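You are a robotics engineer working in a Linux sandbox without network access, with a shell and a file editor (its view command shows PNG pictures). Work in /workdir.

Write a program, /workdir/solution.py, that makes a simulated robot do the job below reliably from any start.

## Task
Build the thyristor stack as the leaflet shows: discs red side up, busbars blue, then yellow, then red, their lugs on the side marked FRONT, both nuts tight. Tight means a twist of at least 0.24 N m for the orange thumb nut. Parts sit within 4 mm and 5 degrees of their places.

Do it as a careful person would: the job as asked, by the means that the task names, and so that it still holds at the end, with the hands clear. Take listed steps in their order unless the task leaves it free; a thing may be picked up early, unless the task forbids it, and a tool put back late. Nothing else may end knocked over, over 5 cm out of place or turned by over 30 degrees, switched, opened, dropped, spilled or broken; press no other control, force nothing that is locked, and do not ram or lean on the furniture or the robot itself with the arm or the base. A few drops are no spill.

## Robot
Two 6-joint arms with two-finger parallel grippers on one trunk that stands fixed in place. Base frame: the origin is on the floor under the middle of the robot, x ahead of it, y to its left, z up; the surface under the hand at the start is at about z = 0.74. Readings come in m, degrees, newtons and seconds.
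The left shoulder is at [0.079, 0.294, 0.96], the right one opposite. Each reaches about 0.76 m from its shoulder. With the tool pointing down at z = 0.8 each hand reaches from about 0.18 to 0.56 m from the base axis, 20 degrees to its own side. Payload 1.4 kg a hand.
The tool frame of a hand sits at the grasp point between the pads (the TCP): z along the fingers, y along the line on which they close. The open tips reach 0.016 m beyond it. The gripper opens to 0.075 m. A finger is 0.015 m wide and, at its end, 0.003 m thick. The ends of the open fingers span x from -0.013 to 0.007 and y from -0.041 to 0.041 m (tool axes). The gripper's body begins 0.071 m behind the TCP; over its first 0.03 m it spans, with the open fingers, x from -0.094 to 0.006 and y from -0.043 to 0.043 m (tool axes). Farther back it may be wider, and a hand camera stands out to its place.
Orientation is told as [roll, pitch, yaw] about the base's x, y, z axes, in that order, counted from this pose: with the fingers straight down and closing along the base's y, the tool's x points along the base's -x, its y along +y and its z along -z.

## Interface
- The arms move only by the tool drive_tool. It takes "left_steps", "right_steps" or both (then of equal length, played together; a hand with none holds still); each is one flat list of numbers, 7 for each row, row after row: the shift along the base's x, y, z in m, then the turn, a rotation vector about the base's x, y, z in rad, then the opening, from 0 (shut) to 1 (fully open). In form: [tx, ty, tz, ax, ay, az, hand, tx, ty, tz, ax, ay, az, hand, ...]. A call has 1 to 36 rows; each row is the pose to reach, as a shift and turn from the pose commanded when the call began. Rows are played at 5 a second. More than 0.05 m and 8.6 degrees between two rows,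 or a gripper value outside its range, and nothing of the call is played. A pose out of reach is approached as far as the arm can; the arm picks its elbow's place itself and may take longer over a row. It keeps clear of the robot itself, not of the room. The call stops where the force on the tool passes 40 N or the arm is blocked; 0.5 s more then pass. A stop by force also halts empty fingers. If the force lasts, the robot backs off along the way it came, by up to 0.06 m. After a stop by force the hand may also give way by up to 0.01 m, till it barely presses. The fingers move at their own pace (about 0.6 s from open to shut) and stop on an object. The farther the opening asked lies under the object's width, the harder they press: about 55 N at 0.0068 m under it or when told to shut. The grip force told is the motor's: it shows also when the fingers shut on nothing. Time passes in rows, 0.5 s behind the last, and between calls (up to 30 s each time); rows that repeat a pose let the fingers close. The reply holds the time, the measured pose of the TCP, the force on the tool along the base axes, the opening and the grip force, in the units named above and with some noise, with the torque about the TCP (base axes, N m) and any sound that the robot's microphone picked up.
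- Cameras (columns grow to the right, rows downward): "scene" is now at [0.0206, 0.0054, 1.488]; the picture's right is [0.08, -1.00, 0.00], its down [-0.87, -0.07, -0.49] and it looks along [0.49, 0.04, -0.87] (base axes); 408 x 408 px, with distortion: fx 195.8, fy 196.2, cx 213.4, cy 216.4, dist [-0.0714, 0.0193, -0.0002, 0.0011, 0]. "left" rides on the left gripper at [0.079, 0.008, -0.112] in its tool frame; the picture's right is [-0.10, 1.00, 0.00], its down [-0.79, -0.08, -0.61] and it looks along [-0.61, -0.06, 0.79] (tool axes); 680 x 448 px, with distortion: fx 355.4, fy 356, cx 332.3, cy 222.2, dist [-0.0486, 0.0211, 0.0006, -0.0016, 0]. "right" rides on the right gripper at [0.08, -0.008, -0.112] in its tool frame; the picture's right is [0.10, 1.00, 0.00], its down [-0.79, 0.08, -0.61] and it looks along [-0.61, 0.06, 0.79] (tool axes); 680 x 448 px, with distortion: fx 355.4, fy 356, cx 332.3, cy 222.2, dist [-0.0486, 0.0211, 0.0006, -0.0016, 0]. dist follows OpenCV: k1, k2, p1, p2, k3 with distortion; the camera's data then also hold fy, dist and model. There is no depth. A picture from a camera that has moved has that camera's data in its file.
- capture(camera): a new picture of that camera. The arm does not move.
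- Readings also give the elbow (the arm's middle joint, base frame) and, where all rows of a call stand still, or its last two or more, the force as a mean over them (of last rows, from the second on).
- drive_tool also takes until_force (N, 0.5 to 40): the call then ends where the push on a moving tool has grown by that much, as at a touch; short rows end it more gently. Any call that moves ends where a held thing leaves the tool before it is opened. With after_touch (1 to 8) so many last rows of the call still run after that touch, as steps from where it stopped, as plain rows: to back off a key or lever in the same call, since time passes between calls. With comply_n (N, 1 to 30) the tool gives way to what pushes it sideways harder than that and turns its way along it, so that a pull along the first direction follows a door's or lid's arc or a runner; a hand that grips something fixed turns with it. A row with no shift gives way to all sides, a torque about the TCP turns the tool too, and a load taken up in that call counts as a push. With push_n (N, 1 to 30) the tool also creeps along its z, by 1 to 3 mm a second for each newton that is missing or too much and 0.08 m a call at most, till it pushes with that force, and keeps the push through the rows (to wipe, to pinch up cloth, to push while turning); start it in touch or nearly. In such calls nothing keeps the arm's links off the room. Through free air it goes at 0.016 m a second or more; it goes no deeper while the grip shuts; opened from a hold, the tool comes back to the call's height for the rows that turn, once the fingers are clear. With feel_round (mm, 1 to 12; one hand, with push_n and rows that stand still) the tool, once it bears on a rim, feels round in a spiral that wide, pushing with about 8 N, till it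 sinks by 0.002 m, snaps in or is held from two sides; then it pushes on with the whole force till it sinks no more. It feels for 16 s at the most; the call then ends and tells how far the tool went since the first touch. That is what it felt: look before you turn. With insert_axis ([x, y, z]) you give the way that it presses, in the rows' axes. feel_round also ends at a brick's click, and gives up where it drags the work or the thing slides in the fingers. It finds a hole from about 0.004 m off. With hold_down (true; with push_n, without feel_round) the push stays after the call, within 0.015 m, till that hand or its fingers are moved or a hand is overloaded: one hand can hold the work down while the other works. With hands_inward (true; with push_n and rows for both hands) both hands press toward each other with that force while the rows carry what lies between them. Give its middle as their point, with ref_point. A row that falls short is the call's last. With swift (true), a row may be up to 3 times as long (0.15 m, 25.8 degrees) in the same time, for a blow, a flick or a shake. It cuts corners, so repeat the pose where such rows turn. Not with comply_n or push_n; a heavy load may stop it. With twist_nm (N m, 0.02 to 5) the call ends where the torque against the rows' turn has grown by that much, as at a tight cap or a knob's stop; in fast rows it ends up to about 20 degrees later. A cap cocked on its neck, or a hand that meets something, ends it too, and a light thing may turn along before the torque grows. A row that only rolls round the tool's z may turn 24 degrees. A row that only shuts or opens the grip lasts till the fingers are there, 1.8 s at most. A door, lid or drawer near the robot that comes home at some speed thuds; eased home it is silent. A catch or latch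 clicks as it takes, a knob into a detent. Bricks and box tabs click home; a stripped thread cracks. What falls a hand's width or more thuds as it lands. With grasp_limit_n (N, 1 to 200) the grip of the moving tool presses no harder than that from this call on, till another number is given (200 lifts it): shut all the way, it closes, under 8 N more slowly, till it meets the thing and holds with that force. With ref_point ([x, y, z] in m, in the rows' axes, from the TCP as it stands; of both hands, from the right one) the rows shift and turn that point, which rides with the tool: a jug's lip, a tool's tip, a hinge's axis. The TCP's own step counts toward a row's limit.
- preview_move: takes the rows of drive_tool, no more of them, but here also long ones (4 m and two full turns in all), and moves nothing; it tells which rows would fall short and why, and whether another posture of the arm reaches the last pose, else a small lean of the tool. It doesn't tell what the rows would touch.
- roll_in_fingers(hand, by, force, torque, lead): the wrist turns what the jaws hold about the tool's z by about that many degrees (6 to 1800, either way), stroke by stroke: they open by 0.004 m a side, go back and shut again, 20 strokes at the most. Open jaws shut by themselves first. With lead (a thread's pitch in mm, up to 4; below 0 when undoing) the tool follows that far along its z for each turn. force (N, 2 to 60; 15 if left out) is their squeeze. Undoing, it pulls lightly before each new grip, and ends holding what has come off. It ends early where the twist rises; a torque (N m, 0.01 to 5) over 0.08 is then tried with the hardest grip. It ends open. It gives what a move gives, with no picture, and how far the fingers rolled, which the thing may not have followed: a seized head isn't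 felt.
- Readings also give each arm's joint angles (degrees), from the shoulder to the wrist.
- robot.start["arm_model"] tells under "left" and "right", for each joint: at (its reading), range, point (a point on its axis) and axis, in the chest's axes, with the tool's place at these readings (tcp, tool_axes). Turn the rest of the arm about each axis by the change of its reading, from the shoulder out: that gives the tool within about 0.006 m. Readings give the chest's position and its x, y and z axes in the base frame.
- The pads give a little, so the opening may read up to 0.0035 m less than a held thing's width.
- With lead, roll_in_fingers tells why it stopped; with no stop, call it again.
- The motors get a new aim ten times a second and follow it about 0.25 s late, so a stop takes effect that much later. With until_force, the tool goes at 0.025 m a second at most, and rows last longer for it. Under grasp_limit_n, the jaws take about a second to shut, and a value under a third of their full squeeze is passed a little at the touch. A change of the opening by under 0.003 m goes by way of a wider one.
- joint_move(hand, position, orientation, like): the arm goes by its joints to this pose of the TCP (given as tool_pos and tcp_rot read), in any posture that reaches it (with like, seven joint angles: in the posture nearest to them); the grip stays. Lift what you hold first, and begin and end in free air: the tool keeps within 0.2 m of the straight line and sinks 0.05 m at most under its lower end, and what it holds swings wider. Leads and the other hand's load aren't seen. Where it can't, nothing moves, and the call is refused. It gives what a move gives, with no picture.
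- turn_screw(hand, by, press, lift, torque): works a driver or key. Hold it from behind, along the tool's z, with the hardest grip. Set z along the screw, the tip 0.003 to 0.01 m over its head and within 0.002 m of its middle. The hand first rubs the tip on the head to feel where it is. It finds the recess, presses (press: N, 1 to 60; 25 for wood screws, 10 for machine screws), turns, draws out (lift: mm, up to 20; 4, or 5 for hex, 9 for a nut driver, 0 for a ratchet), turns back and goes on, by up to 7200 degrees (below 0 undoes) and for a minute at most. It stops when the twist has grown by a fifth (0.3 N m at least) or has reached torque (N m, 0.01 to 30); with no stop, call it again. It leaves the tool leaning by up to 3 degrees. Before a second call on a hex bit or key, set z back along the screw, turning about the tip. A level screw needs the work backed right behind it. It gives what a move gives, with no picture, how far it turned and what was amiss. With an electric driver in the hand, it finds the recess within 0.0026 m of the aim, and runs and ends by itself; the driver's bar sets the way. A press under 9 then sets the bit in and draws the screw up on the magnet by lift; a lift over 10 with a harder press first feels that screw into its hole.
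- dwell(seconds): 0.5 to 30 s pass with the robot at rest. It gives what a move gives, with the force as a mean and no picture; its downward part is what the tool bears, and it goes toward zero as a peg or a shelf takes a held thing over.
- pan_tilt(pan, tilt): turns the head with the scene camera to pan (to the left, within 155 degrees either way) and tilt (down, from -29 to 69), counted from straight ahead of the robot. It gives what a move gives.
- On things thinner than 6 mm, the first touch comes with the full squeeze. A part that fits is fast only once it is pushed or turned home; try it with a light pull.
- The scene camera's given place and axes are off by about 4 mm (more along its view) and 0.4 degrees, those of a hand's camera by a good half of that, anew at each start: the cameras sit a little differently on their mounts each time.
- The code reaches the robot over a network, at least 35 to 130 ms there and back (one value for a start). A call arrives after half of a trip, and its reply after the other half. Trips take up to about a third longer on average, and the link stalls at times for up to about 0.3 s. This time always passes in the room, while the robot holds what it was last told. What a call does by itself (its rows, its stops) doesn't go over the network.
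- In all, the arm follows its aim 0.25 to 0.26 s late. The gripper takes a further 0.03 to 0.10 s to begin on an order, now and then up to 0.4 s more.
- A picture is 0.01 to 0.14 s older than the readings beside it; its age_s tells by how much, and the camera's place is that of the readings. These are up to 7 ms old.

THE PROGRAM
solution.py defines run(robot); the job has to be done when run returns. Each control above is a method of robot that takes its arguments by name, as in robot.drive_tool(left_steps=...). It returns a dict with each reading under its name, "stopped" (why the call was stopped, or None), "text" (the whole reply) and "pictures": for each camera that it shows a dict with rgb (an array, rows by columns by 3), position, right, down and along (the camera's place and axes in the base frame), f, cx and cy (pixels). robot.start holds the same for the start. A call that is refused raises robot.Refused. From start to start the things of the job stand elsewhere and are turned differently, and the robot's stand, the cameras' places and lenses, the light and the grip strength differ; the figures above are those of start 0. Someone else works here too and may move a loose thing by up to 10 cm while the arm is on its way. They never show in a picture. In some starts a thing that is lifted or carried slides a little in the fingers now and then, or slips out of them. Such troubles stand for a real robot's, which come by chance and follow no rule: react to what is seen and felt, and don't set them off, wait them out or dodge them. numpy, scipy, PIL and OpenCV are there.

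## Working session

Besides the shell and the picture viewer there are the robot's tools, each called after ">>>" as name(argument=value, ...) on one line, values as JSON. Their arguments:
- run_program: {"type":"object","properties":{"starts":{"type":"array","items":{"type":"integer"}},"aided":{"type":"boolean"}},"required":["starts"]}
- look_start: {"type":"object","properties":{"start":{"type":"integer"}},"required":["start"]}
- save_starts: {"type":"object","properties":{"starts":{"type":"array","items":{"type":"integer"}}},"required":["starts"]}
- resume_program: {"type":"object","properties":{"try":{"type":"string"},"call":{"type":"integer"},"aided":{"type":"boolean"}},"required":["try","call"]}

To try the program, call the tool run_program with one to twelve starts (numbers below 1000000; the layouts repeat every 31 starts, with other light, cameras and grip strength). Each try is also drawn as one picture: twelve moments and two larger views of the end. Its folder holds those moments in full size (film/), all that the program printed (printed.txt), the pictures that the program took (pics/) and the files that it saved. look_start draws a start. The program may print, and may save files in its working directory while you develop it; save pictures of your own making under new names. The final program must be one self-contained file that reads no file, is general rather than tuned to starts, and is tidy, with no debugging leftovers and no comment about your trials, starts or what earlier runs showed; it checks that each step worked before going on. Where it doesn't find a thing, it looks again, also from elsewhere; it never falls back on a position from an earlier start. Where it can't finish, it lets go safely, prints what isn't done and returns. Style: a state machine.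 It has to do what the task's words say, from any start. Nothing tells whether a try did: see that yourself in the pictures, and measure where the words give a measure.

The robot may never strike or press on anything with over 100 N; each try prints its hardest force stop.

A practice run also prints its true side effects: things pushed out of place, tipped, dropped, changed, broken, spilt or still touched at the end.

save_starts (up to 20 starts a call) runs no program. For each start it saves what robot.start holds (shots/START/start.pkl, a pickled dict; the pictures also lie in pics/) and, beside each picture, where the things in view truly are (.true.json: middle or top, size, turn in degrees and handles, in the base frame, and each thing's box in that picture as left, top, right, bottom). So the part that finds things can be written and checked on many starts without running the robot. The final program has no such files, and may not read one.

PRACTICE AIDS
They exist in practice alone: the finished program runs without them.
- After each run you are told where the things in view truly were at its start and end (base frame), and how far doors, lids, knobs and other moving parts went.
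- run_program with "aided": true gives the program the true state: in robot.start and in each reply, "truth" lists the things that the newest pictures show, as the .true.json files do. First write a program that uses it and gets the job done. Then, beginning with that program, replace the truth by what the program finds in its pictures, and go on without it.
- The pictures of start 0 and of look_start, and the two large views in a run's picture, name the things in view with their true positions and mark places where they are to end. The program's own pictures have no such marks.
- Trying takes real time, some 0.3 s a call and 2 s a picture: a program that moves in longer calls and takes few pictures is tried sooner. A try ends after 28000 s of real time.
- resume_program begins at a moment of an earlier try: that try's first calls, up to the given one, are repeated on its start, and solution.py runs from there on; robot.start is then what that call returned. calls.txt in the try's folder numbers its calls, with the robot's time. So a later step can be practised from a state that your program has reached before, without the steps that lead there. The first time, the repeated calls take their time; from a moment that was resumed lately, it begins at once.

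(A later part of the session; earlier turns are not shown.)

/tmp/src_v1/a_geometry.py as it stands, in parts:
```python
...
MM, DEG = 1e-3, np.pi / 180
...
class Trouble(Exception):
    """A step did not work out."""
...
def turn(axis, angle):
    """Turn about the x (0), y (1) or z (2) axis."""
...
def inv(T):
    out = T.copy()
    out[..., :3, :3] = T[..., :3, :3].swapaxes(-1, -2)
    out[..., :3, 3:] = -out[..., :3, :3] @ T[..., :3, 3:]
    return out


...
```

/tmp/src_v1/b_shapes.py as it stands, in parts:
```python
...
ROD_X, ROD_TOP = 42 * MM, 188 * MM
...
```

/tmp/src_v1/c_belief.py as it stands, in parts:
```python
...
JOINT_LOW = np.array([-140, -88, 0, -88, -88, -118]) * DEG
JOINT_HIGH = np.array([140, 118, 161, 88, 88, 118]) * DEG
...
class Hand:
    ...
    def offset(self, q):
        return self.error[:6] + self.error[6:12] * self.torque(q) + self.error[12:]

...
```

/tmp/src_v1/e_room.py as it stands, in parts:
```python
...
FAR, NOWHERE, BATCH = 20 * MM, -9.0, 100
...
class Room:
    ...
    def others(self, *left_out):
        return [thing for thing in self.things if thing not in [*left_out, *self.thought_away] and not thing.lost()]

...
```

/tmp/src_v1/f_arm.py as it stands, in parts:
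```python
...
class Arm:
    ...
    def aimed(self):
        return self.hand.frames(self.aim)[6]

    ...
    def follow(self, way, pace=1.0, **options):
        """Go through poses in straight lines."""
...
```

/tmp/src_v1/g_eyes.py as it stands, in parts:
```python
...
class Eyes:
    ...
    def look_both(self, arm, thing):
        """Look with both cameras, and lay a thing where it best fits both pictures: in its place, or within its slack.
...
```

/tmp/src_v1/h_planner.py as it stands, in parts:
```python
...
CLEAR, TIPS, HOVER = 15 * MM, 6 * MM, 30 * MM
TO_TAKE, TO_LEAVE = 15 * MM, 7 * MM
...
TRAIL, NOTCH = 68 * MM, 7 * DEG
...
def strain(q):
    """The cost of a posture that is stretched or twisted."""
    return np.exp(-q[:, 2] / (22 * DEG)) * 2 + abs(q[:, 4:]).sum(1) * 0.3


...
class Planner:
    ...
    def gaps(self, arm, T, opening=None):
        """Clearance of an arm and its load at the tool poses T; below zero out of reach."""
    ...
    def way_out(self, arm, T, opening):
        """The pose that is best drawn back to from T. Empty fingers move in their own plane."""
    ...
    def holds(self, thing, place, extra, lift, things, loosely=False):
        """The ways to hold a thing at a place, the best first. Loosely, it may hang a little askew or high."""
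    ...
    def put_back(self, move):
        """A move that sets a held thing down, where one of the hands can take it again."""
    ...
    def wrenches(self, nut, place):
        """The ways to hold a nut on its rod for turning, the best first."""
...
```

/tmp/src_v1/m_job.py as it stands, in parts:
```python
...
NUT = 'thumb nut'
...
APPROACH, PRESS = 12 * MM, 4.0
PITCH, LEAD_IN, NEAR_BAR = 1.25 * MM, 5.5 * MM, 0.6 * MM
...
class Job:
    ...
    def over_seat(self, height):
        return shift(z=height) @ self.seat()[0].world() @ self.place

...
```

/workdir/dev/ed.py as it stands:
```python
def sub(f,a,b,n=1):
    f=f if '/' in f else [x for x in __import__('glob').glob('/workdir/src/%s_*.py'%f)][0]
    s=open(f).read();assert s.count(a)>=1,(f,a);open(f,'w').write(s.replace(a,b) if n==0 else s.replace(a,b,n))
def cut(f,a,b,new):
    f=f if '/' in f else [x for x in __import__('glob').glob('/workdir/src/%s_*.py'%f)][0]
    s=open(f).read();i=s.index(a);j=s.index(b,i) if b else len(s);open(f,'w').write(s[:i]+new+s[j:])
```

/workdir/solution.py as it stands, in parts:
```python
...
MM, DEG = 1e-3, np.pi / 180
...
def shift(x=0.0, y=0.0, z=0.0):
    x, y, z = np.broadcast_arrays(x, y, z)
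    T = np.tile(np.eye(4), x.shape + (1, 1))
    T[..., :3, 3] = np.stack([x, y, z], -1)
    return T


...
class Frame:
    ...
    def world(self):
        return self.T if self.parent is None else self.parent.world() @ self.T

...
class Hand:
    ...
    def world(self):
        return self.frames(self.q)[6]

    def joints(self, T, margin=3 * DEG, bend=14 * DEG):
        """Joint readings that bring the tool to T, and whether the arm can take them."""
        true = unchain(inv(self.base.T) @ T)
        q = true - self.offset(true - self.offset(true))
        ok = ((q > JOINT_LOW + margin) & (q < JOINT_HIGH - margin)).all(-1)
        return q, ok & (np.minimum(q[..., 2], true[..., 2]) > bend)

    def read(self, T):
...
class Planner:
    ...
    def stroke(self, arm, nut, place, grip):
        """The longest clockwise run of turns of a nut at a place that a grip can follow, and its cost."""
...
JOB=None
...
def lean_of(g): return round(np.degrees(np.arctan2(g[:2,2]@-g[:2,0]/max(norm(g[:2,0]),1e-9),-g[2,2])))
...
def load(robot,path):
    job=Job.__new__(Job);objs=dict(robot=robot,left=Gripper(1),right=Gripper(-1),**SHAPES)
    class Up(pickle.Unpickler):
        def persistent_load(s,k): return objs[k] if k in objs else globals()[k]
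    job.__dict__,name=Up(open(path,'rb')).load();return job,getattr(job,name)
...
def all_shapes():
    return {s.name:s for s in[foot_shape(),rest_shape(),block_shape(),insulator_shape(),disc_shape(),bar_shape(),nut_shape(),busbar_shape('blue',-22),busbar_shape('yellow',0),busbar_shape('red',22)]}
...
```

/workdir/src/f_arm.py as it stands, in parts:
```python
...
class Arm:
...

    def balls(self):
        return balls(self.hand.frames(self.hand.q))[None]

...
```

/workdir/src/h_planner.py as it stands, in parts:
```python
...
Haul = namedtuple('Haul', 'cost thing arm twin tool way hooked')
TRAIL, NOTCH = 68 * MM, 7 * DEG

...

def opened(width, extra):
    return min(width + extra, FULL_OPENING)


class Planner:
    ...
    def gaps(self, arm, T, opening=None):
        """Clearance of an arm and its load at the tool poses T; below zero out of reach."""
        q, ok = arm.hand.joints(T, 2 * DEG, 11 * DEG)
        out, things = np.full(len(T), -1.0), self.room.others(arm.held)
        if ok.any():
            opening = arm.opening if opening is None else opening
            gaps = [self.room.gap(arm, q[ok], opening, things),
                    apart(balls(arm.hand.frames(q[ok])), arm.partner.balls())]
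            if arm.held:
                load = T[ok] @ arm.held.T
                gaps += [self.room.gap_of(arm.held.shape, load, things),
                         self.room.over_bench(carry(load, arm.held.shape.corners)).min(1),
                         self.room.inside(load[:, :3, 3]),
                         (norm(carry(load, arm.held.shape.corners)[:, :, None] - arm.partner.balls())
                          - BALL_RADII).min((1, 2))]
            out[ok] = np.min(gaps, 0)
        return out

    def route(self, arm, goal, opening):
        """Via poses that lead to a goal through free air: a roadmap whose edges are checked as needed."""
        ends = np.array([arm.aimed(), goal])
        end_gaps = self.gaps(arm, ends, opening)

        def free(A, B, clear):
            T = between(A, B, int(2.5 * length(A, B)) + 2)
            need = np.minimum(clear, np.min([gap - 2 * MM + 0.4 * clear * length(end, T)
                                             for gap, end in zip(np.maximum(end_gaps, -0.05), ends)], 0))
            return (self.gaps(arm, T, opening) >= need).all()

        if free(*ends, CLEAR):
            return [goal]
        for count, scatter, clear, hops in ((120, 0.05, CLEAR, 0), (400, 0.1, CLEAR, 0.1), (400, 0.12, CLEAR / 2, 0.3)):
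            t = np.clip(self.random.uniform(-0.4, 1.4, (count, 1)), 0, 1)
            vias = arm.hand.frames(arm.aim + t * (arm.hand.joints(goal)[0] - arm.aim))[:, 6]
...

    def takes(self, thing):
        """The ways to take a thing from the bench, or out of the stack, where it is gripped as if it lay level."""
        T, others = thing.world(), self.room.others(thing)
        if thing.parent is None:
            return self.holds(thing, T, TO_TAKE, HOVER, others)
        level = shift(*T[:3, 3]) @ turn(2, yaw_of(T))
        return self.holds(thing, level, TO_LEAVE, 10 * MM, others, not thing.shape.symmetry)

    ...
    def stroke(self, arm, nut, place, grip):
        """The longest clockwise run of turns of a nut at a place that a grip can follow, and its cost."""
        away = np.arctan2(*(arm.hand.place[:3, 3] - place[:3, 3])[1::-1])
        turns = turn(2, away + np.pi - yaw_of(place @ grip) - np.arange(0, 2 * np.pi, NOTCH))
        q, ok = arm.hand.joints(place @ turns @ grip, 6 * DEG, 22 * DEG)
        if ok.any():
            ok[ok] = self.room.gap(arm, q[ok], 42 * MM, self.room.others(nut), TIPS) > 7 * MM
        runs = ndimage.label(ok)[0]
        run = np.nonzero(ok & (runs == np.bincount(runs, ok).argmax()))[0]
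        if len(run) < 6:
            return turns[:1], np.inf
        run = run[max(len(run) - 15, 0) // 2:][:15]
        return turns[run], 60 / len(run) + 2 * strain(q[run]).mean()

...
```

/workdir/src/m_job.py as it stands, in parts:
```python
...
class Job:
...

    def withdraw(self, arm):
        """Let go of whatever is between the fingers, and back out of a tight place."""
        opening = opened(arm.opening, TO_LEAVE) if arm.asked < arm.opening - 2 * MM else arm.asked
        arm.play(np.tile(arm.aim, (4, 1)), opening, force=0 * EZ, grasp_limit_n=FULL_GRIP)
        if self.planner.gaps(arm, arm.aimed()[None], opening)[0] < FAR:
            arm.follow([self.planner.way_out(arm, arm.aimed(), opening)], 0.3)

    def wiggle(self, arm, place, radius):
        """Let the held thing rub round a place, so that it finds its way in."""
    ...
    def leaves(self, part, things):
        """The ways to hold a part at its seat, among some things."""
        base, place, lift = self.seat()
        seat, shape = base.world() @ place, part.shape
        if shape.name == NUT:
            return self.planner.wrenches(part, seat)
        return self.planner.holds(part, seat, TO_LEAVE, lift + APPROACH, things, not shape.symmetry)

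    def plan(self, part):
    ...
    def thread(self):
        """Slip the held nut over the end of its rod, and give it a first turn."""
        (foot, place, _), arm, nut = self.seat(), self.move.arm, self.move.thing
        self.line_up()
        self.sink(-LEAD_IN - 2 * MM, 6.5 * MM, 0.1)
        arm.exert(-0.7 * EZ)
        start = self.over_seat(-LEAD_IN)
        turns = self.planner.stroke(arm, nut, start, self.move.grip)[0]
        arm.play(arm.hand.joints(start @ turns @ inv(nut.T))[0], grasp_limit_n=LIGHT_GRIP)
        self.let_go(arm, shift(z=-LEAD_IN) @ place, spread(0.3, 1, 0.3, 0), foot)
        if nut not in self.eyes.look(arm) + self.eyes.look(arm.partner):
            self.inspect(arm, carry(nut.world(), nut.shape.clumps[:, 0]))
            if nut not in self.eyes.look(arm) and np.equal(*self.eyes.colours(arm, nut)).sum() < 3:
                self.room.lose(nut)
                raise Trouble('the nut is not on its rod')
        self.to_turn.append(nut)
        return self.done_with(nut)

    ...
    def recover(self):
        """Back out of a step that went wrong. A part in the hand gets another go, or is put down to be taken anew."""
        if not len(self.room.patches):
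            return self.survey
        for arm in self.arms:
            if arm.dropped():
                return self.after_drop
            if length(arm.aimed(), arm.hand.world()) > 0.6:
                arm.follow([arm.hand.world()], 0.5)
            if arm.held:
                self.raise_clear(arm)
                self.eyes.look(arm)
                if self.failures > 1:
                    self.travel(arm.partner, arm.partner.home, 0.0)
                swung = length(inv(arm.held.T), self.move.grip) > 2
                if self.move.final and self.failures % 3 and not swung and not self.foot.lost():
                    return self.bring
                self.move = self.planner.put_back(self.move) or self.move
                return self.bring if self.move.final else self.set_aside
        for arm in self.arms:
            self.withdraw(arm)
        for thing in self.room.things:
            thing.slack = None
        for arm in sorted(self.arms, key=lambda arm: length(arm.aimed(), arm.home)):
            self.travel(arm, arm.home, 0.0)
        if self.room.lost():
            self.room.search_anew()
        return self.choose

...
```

```bash
cd /workdir; cat dev/mock.py | cut -c1-220; grep -n "def nut_shape" -A22 src/b_shapes.py; cat src/g_eyes.py | grep -n "def look_both" -A40
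```

```text
# offline run of the planner with perfect execution:  mock.py start...
import sys,pickle,glob,subprocess,os
exec(open('/workdir/solution.py').read())
RESUME=None;VERBOSE=0;MAX_TROUBLES=3
class Robot:
    class Refused(Exception): pass
    def __init__(s,n):
        s.start=pickle.load(open(f'/workdir/shots/{n}/start.pkl','rb'));s.tr=merged_truth(n);s.state=dict(s.start)
        if n==12: s.tr.append(dict(name='stack foot',centre=[.544,-.021,.83],yaw=-135,tilt=0,foot_top_z=[.74,.9]))
    def capture(s,camera): return s.start
    def pan_tilt(s,**k): return dict(s.state,stopped=None)
    def drive_tool(s,**kw): return dict(s.state,stopped=None)
ROWS=[0]
def _p(self,joints,opening=None,force=None,**o):
    JOB.robot.n+=1;ROWS[0]+=len(joints)
    assert self.hand.joints(self.hand.frames(joints)[:,6],0,5*DEG)[1].all(),'rows out of reach'
    self.aim=self.hand.q=joints[-1]
    if opening is not None:
        self.asked=self.opening=np.ravel(opening)[-1]
        m=JOB.move
        if self.asked==0 and m and m.arm is self and len(joints)==1 and hasattr(m,'grip') and length(self.aimed(),m.thing.world()@m.grip)<.2: self.opening=m.width
def play(self,joints,opening=None,force=None,**o):
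    _p(self,joints,opening,force)
    if o.get('grasp_limit_n',200)<200 and self.asked==0: self.opening=.031
    if o.get('twist_nm',0)>.3: self.aim=self.hand.q=joints[2];return 'twist'
Arm.play=play
def look(self,arm,spared=None):
    JOB.robot.n+=1;tr=JOB.robot.r.tr;V=inv(arm.eye.world())
    for t in list(tr):
        if truth_name(t) not in SHAPES: continue
        T=truth_pose(t);sh=SHAPES[truth_name(t)]
        p=carry(V@T,sh.spots[:,:3])
        if arm.picture.shows(p,self.blockers(arm,[])).mean()>.85 and norm(p).max()<.65:
            th=[x for x in self.room.lost() if x.shape.name==sh.name][0];self.belief.put(th,T,spread(1,1,1,1));th.met=True;tr[:]=[u for u in tr if u is not t]
    return self.room.others()
Eyes.look=look
Eyes.look_both=lambda s,arm,thing:[t for t in s.look(arm)+s.look(arm.partner) if t is not thing]+[thing]*2
Eyes.lettered=lambda s,arm,points:True if arm.picture.shows(carry(inv(arm.eye.world()),points),s.blockers(arm,s.room.others())).mean()>.5 else None
def look_round(self,arm):
    self.look(arm);room=self.room;points = carry(inv(arm.eye.world()), room.patches + 0.025 * EZ)
    room.worth[arm.picture.shows(points, self.blockers(arm, room.others())) & (norm(points) < 0.45)]=BARE
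Eyes.look_round=look_round
_fl=Eyes.find_leaflet
def fl(self,data):
    if not _fl(self,data):
        F=truth_pose([t for t in JOB.robot.r.tr if t['name']=='stack foot'][0]);self.belief.put(self.room.leaflet,F@shift(0,.28,0),spread(1,1,1,1))
    return True
Eyes.find_leaflet=fl
_save=save;save=lambda *a:0
COUNT={}
def log(job,*a):
    if a[0].isupper(): COUNT[a[0]]=COUNT.get(a[0],0)+1
    if a[0] in('TROUBLE','GIVE_UP') or len(sys.argv)==2 and a[0].isupper(): print(' ',*a,flush=True)
_route=Planner.route
def route(self,arm,goal,opening):
    try: return _route(self,arm,goal,opening)
    except Trouble:
        ends=np.array([arm.aimed(),goal]);B=inv(BENCH(JOB))
        print('   route fails: held',arm.held and arm.held.shape.name,'ends',(B@ends)[:,:3,3]*1e3,'gaps',self.gaps(arm,ends,opening)*1e3,'q',arm.hand.joints(ends)[0]/DEG,'apart',apart(balls(arm.hand.frames(arm.hand.joint
Planner.route=route
for n in map(int,sys.argv[1:]):
    ROWS[0]=0;COUNT.clear();t0=time.time();print('start',n,flush=True);run(Robot(n));print('  calls',JOB.robot.n,'rows',ROWS[0],'stack',len(JOB.stack)-1,*['%s %d'%(k.lower(),COUNT.get(k,0)) for k in('SEARCH','HAUL','SET_
296:def nut_shape():
297-    s = Shape('thumb nut', 20, 0, 0.2)
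298-    s.drum(0, 15.7, 6, 20, sides=4)
299-    s.drum(0, 8, 0, 6)
300-    s.circle(0, 20, 15.6, 1, 1, 24, True)
301-    s.circle(0, 6, 15.6, -1, 1, 24, True)
302-    s.circle(0, 20, 4.1, 1, -1, 8, False, -1)
303-    for z, up in ((20, EZ), (6, -EZ)):
304-        s.paint('orange', 12 * around(10) + z * EZ, up)
305-    s.paint('orange', 15 * around(10) + 13 * EZ, around(10))
306-    s.grip(31, 0, 0, 5, 0, LEANS)
307-    s.grip(31, 0, 0, 7, 0, (56, 60, 64))
308-    s.pinch(31, (0, 0, 13), 1)
309-    s.tumbles(28, 180, 38, 90)
310-    return s.finish()
311-
312-
313-# ---------------------------------------------------------------- the gripper, drawn in mm
314-
315-FULL_OPENING = 0.075
316-FINGER_OUTLINE = np.array([[9.0, 16.6, -41.1], [7.2, 7.0, -13.5], [6.3, 2.7, 15.4], [5.0, 0.4, 15.9],
317-                           [-6.1, -0.1, 14.1], [-31.6, 0.6, -17.1]]) * MM
318-CAMERA_MIDDLE = np.array([0.087, 0, -0.122])
213:    def look_both(self, arm, thing):
214-        """Look with both cameras, and lay a thing where it best fits both pictures: in its place, or within its slack.
215-
216-        Gives the things that were seen, once for each camera; that one only if the pictures agree on it.
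217-        """
218-        belief, viewers = self.belief, [arm.partner, arm]
219-        seen = [each for viewer in viewers for each in self.look(viewer, thing)]
220-        before, best, after, sightings = belief.saved(), 0.0, None, 0
221-        for scale, order in ((0.08, 1), (1, 1), (1, -1)):
222-            belief.restore(before)
223-            belief.loosen(thing, scale * thing.slack)
224-            fits = []
225-            for viewer in viewers[::order]:
226-                fits.append(self.fit(viewer, thing))
227-                if convincing(fits[-1]):
228-                    self.accept(viewer, thing, fits[-1])
229-            share = np.average([fit.share * (fit.surprise < 30) for fit in fits],
230-                               weights=[fit.count + 0.1 for fit in fits])
231-            if after is None or share > max(best + 0.06, 0.6):
232-                best, after, sightings = share, belief.saved(), sum(map(convincing, fits))
233-            if best > 0.72:
234-                break
235-        belief.restore(after)
236-        return seen + [thing] * sightings * bool(best > 0.52)
237-
238-    def sure_of(self, arm):
239-        return np.trace(self.belief.doubt(arm.eye, self.room.things[0])[:3, :3]) < (6 * MM) ** 2
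240-
241-    def mat_goes_on(self, arm, fit):
242-        """Whether the mat's colour shows beyond what was taken for its edges."""
243-        points = carry(fit.T, np.vstack([fit.edges[:, :3] * scale for scale in (1.025, 1.09)]))
244-        return sample(np.float32(arm.picture.labels == MAT), arm.picture.project(points)[None]).mean() > 0.08
245-
246-    def look_round(self, arm):
247-        """Look, and also check the edges of the mat and the leaflet, and note which patches of the bench are bare."""
248-        room = self.room
249-        if self.look(arm):
250-            for thing in (room.mat, room.leaflet):
251-                fit = None if thing.lost() else self.fit(arm, thing)
252-                if fit and convincing(fit, 0.6) and not (thing is room.mat and self.mat_goes_on(arm, fit)):
253-                    self.belief.learn(thing, arm.eye, fit.weight, fit.pull, spread(2, 2, 0.6, 0.6))
```

```bash
cd /workdir; python3 dev/build.py >/dev/null; ls runs/023_start16/ck_*thread* runs/021_start5/ck_* | tail -5; cat > /tmp/st.py <<'E'
import sys,glob,pickle
exec(open('/workdir/solution.py').read())
SHAPES=all_shapes()
class R:
    n=0;truth=[];Refused=Exception
job,state=load(R(),sorted(glob.glob('/workdir/runs/023_start16/ck_*thread*'))[0]);JOB=job
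nut=job.move.thing;F0=job.foot.T.copy()
for dx in (0,0.036):
  job.foot.T=shift(dx,dx)@F0
  for x in(-1,1):
    place=job.foot.world()@shift(x*ROD_X,0,ROD_TOP);print('rod',place[:3,3]*1e3)
    for arm in job.arms:
        for k,(grip,_,cost) in enumerate(nut.shape.grips):
            turns,e=job.planner.stroke(arm,nut,place,grip)
            if e<np.inf: print('  ',arm.side[0],'lean',lean_of(grip),'cost %.1f %.1f'%(cost,e),(arm.hand.joints(place@turns@grip)[0][:,2]/DEG).round().astype(int))
E
python3 /tmp/st.py; sed -n 1,30p src/b_shapes.py | grep -n "LEANS"; grep -n "def grip" -A16 src/b_shapes.py
```

```text
runs/021_start5/ck_527_lower.pkl
runs/021_start5/ck_543_check.pkl
runs/021_start5/ck_545_choose.pkl
runs/023_start16/ck_603_thread.pkl
runs/023_start16/ck_723_thread.pkl
rod [564.77   9.41 928.43]
   l lean 35 cost 0.9 9.8 [26 30 32 32 31 29 24]
   l lean 40 cost 1.0 6.4 [32 39 43 46 47 47 47 45 41 36 28]
   l lean 44 cost 1.1 5.5 [35 43 49 53 55 56 57 56 54 51 46 40 30]
   l lean 48 cost 1.2 4.9 [34 44 52 57 61 63 64 65 64 62 59 55 49 40 27]
   l lean 52 cost 1.3 4.8 [28 43 52 59 64 68 70 71 72 71 69 66 62 56 48]
   l lean 56 cost 1.4 4.7 [50 59 65 70 74 76 78 78 77 75 73 68 63 55 45]
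   l lean 56 cost 1.4 4.7 [49 58 65 70 74 76 77 78 77 75 72 68 62 55 44]
   l lean 60 cost 1.5 4.7 [56 64 71 76 79 82 83 83 83 81 78 74 68 61 51]
   l lean 64 cost 1.6 4.6 [49 61 70 76 81 84 87 88 88 88 86 83 79 74 67]
   r lean 40 cost 1.0 11.3 [25 29 31 31 29 26]
   r lean 44 cost 1.1 7.1 [25 33 38 41 43 43 42 39 35 28]
   r lean 48 cost 1.2 6.0 [28 38 44 48 51 52 53 52 49 46 40 32]
   r lean 52 cost 1.3 5.2 [25 38 47 52 56 59 60 61 60 57 54 49 42 31]
   r lean 56 cost 1.4 4.9 [36 47 54 60 63 66 67 68 67 64 61 56 50 40 25]
   r lean 56 cost 1.4 4.9 [35 46 54 59 63 66 67 67 66 64 61 56 49 40 24]
   r lean 60 cost 1.5 4.8 [27 43 53 60 66 69 72 73 73 72 70 67 62 56 47]
   r lean 64 cost 1.6 4.7 [36 50 60 66 71 75 77 79 79 78 76 73 68 62 54]
rod [506.09 -50.69 928.44]
   l lean 35 cost 0.9 7.0 [27 34 38 40 42 42 41 39 36 31]
   l lean 40 cost 1.0 5.3 [24 35 42 47 51 53 54 55 54 52 49 45 39 31]
   l lean 44 cost 1.1 4.9 [35 44 51 56 59 61 63 63 62 60 58 54 48 40 29]
   l lean 48 cost 1.2 4.8 [31 43 52 58 63 66 69 70 70 69 68 65 61 56 48]
   l lean 52 cost 1.3 4.7 [50 59 65 69 73 75 76 77 76 74 72 68 62 55 46]
   l lean 56 cost 1.4 4.7 [45 56 65 71 75 79 81 82 83 82 80 78 74 68 61]
   l lean 56 cost 1.4 4.7 [45 56 64 70 75 79 81 82 82 82 80 77 73 68 61]
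   l lean 60 cost 1.5 4.6 [51 62 70 76 80 84 86 88 88 87 85 83 79 74 67]
   l lean 64 cost 1.6 4.6 [67 75 81 85 89 91 93 93 92 90 88 84 79 72 63]
   r lean 28 cost 0.7 5.4 [26 32 36 39 42 43 44 44 44 42 40 37 33 28]
   r lean 35 cost 0.9 4.8 [34 41 47 51 55 57 59 60 60 59 58 56 53 49 43]
   r lean 40 cost 1.0 4.7 [50 56 60 64 66 68 69 69 68 67 65 61 57 52 45]
   r lean 44 cost 1.1 4.7 [48 56 62 67 70 73 75 76 76 75 73 71 68 63 58]
   r lean 48 cost 1.2 4.7 [53 61 67 72 76 79 81 82 82 81 80 77 74 69 63]
   r lean 52 cost 1.3 4.6 [58 66 73 78 82 85 86 87 88 87 85 83 79 75 69]
   r lean 56 cost 1.4 4.6 [63 71 78 83 87 90 92 93 93 92 91 88 84 80 73]
   r lean 56 cost 1.4 4.6 [62 71 77 83 87 90 92 93 93 92 90 88 84 79 73]
   r lean 60 cost 1.5 4.6 [75 82 87 92 94 96 98 98 97 95 93 89 84 78 70]
   r lean 64 cost 1.6 4.6 [ 80  87  92  96  99 101 102 102 102 100  97  93  89  82  74]
rod [600.77  45.41 928.43]
   l lean 40 cost 1.0 8.6 [27 33 37 38 39 38 35 31]
   l lean 44 cost 1.1 6.4 [33 40 45 48 49 50 49 47 43 37 29]
   l lean 48 cost 1.2 5.5 [35 44 50 54 57 58 59 58 56 52 47 40 30]
   l lean 52 cost 1.3 4.9 [33 44 52 58 62 64 66 66 65 63 60 56 49 40 25]
   l lean 56 cost 1.4 4.8 [25 42 52 59 65 68 71 72 73 72 70 67 63 56 48]
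   l lean 56 cost 1.4 4.8 [24 41 52 59 64 68 71 72 72 72 70 67 62 56 48]
   l lean 60 cost 1.5 4.7 [34 48 58 65 70 74 77 78 78 78 76 73 68 63 55]
   l lean 64 cost 1.6 4.7 [55 64 71 76 80 82 83 84 83 81 78 74 68 61 50]
   r lean 52 cost 1.3 9.8 [28 33 35 36 34 30 23]
   r lean 56 cost 1.4 7.1 [24 34 40 44 46 46 45 42 36 28]
   r lean 56 cost 1.4 7.1 [23 33 40 43 45 46 44 41 36 28]
   r lean 60 cost 1.5 6.0 [22 35 43 49 52 54 54 53 50 45 39 28]
   r lean 64 cost 1.6 5.5 [34 44 51 56 59 60 61 60 57 53 47 38 23]
rod [542.09 -14.69 928.44]
   l lean 35 cost 0.9 7.9 [27 32 35 37 37 36 34 30 24]
   l lean 40 cost 1.0 5.9 [29 37 43 47 49 51 51 50 48 45 40 34]
   l lean 44 cost 1.1 5.2 [29 39 47 52 56 58 59 60 59 57 54 50 44 35]
   l lean 48 cost 1.2 4.8 [38 48 55 60 63 66 67 67 66 65 62 58 52 44 33]
   l lean 52 cost 1.3 4.7 [46 55 62 66 70 72 74 74 73 72 69 65 59 52 41]
   l lean 56 cost 1.4 4.7 [53 61 68 73 76 78 80 80 79 78 75 71 65 58 48]
   l lean 56 cost 1.4 4.7 [52 61 67 72 76 78 80 80 79 77 75 70 65 58 48]
   l lean 60 cost 1.5 4.7 [47 58 67 73 78 81 84 85 85 85 83 80 76 71 64]
   l lean 64 cost 1.6 4.6 [52 64 72 78 83 86 89 90 90 90 88 85 81 76 69]
   r lean 35 cost 0.9 7.9 [27 32 34 36 36 35 33 29 23]
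   r lean 40 cost 1.0 6.0 [29 37 42 46 48 49 49 49 47 43 39 32]
   r lean 44 cost 1.1 5.2 [29 39 46 51 54 57 58 58 57 55 52 48 42 33]
   r lean 48 cost 1.2 4.9 [25 39 47 54 59 62 64 65 66 65 63 60 56 50 42]
   r lean 52 cost 1.3 4.8 [34 46 55 61 65 69 71 72 72 72 70 67 62 57 49]
   r lean 56 cost 1.4 4.7 [53 61 67 72 75 77 78 78 78 76 73 69 63 56 45]
   r lean 56 cost 1.4 4.7 [52 60 67 71 75 77 78 78 77 75 72 68 63 55 45]
   r lean 60 cost 1.5 4.7 [47 58 66 72 77 80 82 84 84 83 81 78 74 68 61]
   r lean 64 cost 1.6 4.6 [53 64 71 77 82 85 87 89 89 88 86 83 79 74 66]
8:LEANS = (0, 10, 20, 28, 35, 40, 44, 48, 52, 56)
84:    def grip(self, width, x, y, low, heading, leans, cost=0.0):
85-        """Ways to pinch the thing on the upright line through (x, y), with the fingertips down to a height."""
86-        for lean in leans:
87-            T = tool_axes(heading * DEG, lean * DEG)
88-            T[:3, 3] = np.array([x, y, 0]) * MM - carry(T, PAD)[0]
89-            T[2, 3] = low * MM - carry(T, TIP)[:, 2].min() + T[2, 3]
90-            self.grips.append((T, width * MM, cost + abs(lean) / 40))
91-
92-    def pinch(self, width, point, axis):
93-        """Ways to pinch the thing, however it lies, along one of its axes through a point; the deepest first."""
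94-        along = (turn(2, np.pi / 2), np.eye(4), turn(0, np.pi / 2))[axis]
95-        depths, pitches = grid([8 * MM, 4 * MM, 0], np.arange(0, 360, 6) * DEG)
96-        T = shift(*np.multiply(point, MM)) @ along @ turn(1, pitches) @ shift(*(np.outer(depths, EZ) - PAD).T)
97-        self.pinches.append((T, width * MM, 1 - depths / depths.max()))
98-
99-    def tumbles(self, safe_tilt, *rolls):
100-        """After a fall it may lie askew on something, or rolled about its x axis. From a safe tilt it falls upright."""
```

```bash
cd /workdir; cat > /tmp/e1.py <<'E'
exec(open('/workdir/dev/ed.py').read())
sub('h','''def opened(width, extra):''','''def stretch(q):
    """The cost of fine work with an arm that has little reach to spare."""
    return 3 * np.exp((28 * DEG - q[:, 2].min()) / (6 * DEG))


def opened(width, extra):''')
sub('h','''        """Clearance of an arm and its load at the tool poses T; below zero out of reach."""
        q, ok = arm.hand.joints(T, 2 * DEG, 11 * DEG)
        out, things = np.full(len(T), -1.0), self.room.others(arm.held)
''','''        """Clearance of an arm and its load at the tool poses T, where it reaches them."""
        q, ok = arm.hand.joints(T, *arm.margins())
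        out, things = np.full(len(T), OUT_OF_REACH), self.room.others(arm.held)
''')
sub('h','''TRAIL, NOTCH = 68 * MM, 7 * DEG''','''TRAIL, NOTCH, OUT_OF_REACH = 68 * MM, 7 * DEG, -1.0''')
sub('h','''        end_gaps = self.gaps(arm, ends, opening)

''','''        end_gaps = self.gaps(arm, ends, opening)
        if OUT_OF_REACH in end_gaps:
            raise Trouble(f'the {arm.side} arm does not reach that far')

''')
sub('h','''for gap, end in zip(np.maximum(end_gaps, -0.05), ends)], 0))''','''for gap, end in zip(end_gaps, ends)], 0))''')
sub('h','''    def takes(self, thing):''','''    def seatings(self, thing, seat, lift, things):
        """The ways to hold a thing at its seat in the stack, and up to a height over it, the best first."""
        found = []
        for hold in self.holds(thing, seat, TO_LEAVE, lift, things, not thing.shape.symmetry):
            tools = shift(z=np.array([0, lift])) @ hold.place @ thing.shape.grips[hold.grip][0]
            found.append(hold._replace(cost=hold.cost + stretch(hold.arm.hand.joints(tools)[0])))
        return sorted(found, key=lambda hold: hold.cost)

    def takes(self, thing):''')
sub('h','''        runs = ndimage.label(ok)[0]
''','''        easy = ok & (q[:, 2] > 40 * DEG)
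        ok = easy if easy.sum() >= 8 else ok
        runs = ndimage.label(ok)[0]
''')
sub('h','''        return turns[run], 60 / len(run) + 2 * strain(q[run]).mean()''','''        return turns[run], 60 / len(run) + 2 * strain(q[run]).mean() + stretch(q[run])''')
sub('f','''    def balls(self):''','''    def margins(self):
        """How near to the ends of its joints the arm may go, and how straight; always as far as it has come."""
        to_end = np.minimum(self.aim - JOINT_LOW, JOINT_HIGH - self.aim).min()
        bend = self.aim[2] + min(self.hand.offset(self.aim)[2], 0)
        return min(to_end - DEG, 2 * DEG), np.clip(bend - DEG, 0, 11 * DEG)

    def balls(self):''')
sub('m','''        seat, shape = base.world() @ place, part.shape
        if shape.name == NUT:
            return self.planner.wrenches(part, seat)
        return self.planner.holds(part, seat, TO_LEAVE, lift + APPROACH, things, not shape.symmetry)
''','''        if part.shape.name == NUT:
            return self.planner.wrenches(part, base.world() @ place)
        return self.planner.seatings(part, base.world() @ place, lift + APPROACH, things)
''')
sub('m','''        """Slip the held nut over the end of its rod, and give it a first turn."""''','''        """Slip the held nut over the end of its rod, see that it is on, and give it a first turn."""''')
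sub('m','''        start = self.over_seat(-LEAD_IN)
        turns''','''        self.eyes.look_both(arm, nut)
        start = self.over_seat(-LEAD_IN)
        if abs(inv(start) @ nut.world())[:3, 3].max() > 3 * MM:
            raise Trouble('the nut does not go onto its rod')
        turns''')
sub('m','''                self.move = self.planner.put_back(self.move) or self.move
                return self.bring if self.move.final else self.set_aside
''','''                self.back_out(arm, arm.opening)
                self.move = self.planner.put_back(self.move) or self.move
                return self.bring if self.move.final else self.set_aside
''')
sub('m','''    def withdraw(self, arm):''','''    def back_out(self, arm, opening):
        if self.planner.gaps(arm, arm.aimed()[None], opening)[0] < (CLEAR if arm.held else FAR):
            arm.follow([self.planner.way_out(arm, arm.aimed(), opening)], 0.3)

    def withdraw(self, arm):''')
sub('m','''        if self.planner.gaps(arm, arm.aimed()[None], opening)[0] < FAR:
            arm.follow([self.planner.way_out(arm, arm.aimed(), opening)], 0.3)

    def wiggle''','''        self.back_out(arm, opening)

    def wiggle''')
E
python3 /tmp/e1.py; grep -n "gaps(" src/*.py | grep -v "def gaps" | cut -c1-170
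```

```text
src/h_planner.py:92:        end_gaps = self.gaps(arm, ends, opening)
src/h_planner.py:100:            return (self.gaps(arm, T, opening) >= need).all()
src/h_planner.py:111:            nodes = np.concatenate([ends, vias[self.gaps(arm, vias, opening) > clear + 3 * MM][:150]])
src/h_planner.py:142:        gaps = self.gaps(arm, poses, opening).reshape(len(steps), -1)
src/h_planner.py:143:        shut = gaps if arm.held else self.gaps(arm, poses, 0.0).reshape(gaps.shape)
src/h_planner.py:160:        T = T[self.gaps(arm, T, 0.0) >= FAR]
src/m_job.py:36:        tight = self.planner.gaps(arm, goal[None], opening)[0] < CLEAR
src/m_job.py:112:        if self.planner.gaps(arm, arm.aimed()[None], opening)[0] < (CLEAR if arm.held else FAR):
src/m_job.py:652:                    arm.follow([poses[np.argmin(self.planner.gaps(arm, poses) > 2 * MM)]], 0.2)
```

```bash
cd /workdir; cat > /tmp/e2.py <<'E'
exec(open('/workdir/dev/ed.py').read())
sub('h','''for gap, end in zip(end_gaps, ends)], 0))''','''for gap, end in zip(np.maximum(end_gaps, -0.05), ends)], 0))''')
E
python3 /tmp/e2.py; grep -n "def between" -A4 src/a_geometry.py; python3 dev/build.py MAX_TROUBLES=20; mkdir -p /tmp/mk /tmp/mk2
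(cd /tmp/mk; OMP_NUM_THREADS=1 timeout 560 python3 /workdir/dev/mock.py 24 26 5 29 0 2 4 6 8 10 12 14 16 18 > /tmp/mk/out.txt 2>&1 &) ; cd /tmp/mk2; OMP_NUM_THREADS=1 timeout 560 python3 /workdir/dev/mock.py 25 27 28 30 1 3 7 9 11 13 15 17 19 20 > /tmp/mk2/out.txt 2>&1; sleep 5; cat /tmp/mk/out.txt /tmp/mk2/out.txt | cut -c1-200
```

```text
72:def between(A, B, count):
73-    return stepped(A, np.linspace(0, 1, count + 1)[1:, None] * step_between(A, B))
74-
75-
76-def adjoint(T):
{'RESUME': 'None', 'STOP_AT': '99', 'VERBOSE': '0', 'MAX_TROUBLES': '20'}
start 24
The stack is built, and both nuts are tight.
  calls 657 rows 3346 stack 13 search 6 haul 2 set_aside 7 39s
start 26
The stack is built, and both nuts are tight.
  calls 613 rows 3149 stack 13 search 5 haul 2 set_aside 4 29s
start 5
The stack is built, and both nuts are tight.
  calls 585 rows 3058 stack 13 search 6 haul 2 set_aside 2 24s
start 29
  TROUBLE the thumb nut is not found
Trouble: the thumb nut is not found.
  TROUBLE the thumb nut is not found
Trouble: the thumb nut is not found.
  TROUBLE the thumb nut is not found
Trouble: the thumb nut is not found.
  TROUBLE the thumb nut is not found
  calls 546 rows 2852 stack 12 search 44 haul 2 set_aside 3 37s
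start 0
The stack is built, and both nuts are tight.
  calls 632 rows 3264 stack 13 search 7 haul 2 set_aside 5 27s
start 2
The stack is built, and both nuts are tight.
  calls 614 rows 3146 stack 13 search 6 haul 2 set_aside 4 33s
start 4
The stack is built, and both nuts are tight.
  calls 642 rows 3273 stack 13 search 5 haul 2 set_aside 6 30s
start 6
The stack is built, and both nuts are tight.
  calls 620 rows 3213 stack 13 search 5 haul 1 set_aside 5 35s
start 8
The stack is built, and both nuts are tight.
  calls 571 rows 3027 stack 13 search 5 haul 2 set_aside 1 23s
start 10
The stack is built, and both nuts are tight.
  calls 587 rows 3135 stack 13 search 5 haul 1 set_aside 3 28s
start 12
The stack is built, and both nuts are tight.
  calls 614 rows 3176 stack 13 search 5 haul 2 set_aside 4 30s
start 14
The stack is built, and both nuts are tight.
  calls 558 rows 2996 stack 13 search 5 haul 1 set_aside 1 35s
start 16
The stack is built, and both nuts are tight.
  calls 613 rows 3122 stack 13 search 5 haul 2 set_aside 4 26s
start 18
The stack is built, and both nuts are tight.
  calls 615 rows 3140 stack 13 search 5 haul 1 set_aside 5 33s
start 25
The stack is built, and both nuts are tight.
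  calls 560 rows 2951 stack 13 search 6 haul 1 set_aside 1 24s
start 27
The stack is built, and both nuts are tight.
  calls 575 rows 3015 stack 13 search 5 haul 1 set_aside 2 27s
start 28
The stack is built, and both nuts are tight.
  calls 603 rows 3213 stack 13 search 6 haul 2 set_aside 3 31s
start 30
The stack is built, and both nuts are tight.
  calls 568 rows 2880 stack 13 search 5 haul 1 set_aside 2 33s
start 1
The stack is built, and both nuts are tight.
  calls 667 rows 3354 stack 13 search 8 haul 1 set_aside 8 44s
start 3
The stack is built, and both nuts are tight.
  calls 641 rows 3252 stack 13 search 5 haul 2 set_aside 6 38s
start 7
The stack is built, and both nuts are tight.
  calls 572 rows 3026 stack 13 search 5 haul 1 set_aside 2 25s
start 9
The stack is built, and both nuts are tight.
  calls 616 rows 3207 stack 13 search 5 haul 1 set_aside 5 34s
start 11
The stack is built, and both nuts are tight.
  calls 614 rows 3141 stack 13 search 6 haul 2 set_aside 4 29s
start 13
The stack is built, and both nuts are tight.
  calls 584 rows 3082 stack 13 search 5 haul 2 set_aside 2 27s
start 15
The stack is built, and both nuts are tight.
  calls 637 rows 3224 stack 13 search 5 haul 3 set_aside 5 39s
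start 17
The stack is built, and both nuts are tight.
  calls 627 rows 3276 stack 13 search 5 haul 2 set_aside 5 38s
start 19
The stack is built, and both nuts are tight.
  calls 598 rows 3093 stack 13 search 9 haul 1 set_aside 3 27s
start 20
The stack is built, and both nuts are tight.
  calls 557 rows 2918 stack 13 search 5 haul 1 set_aside 1 24s
```

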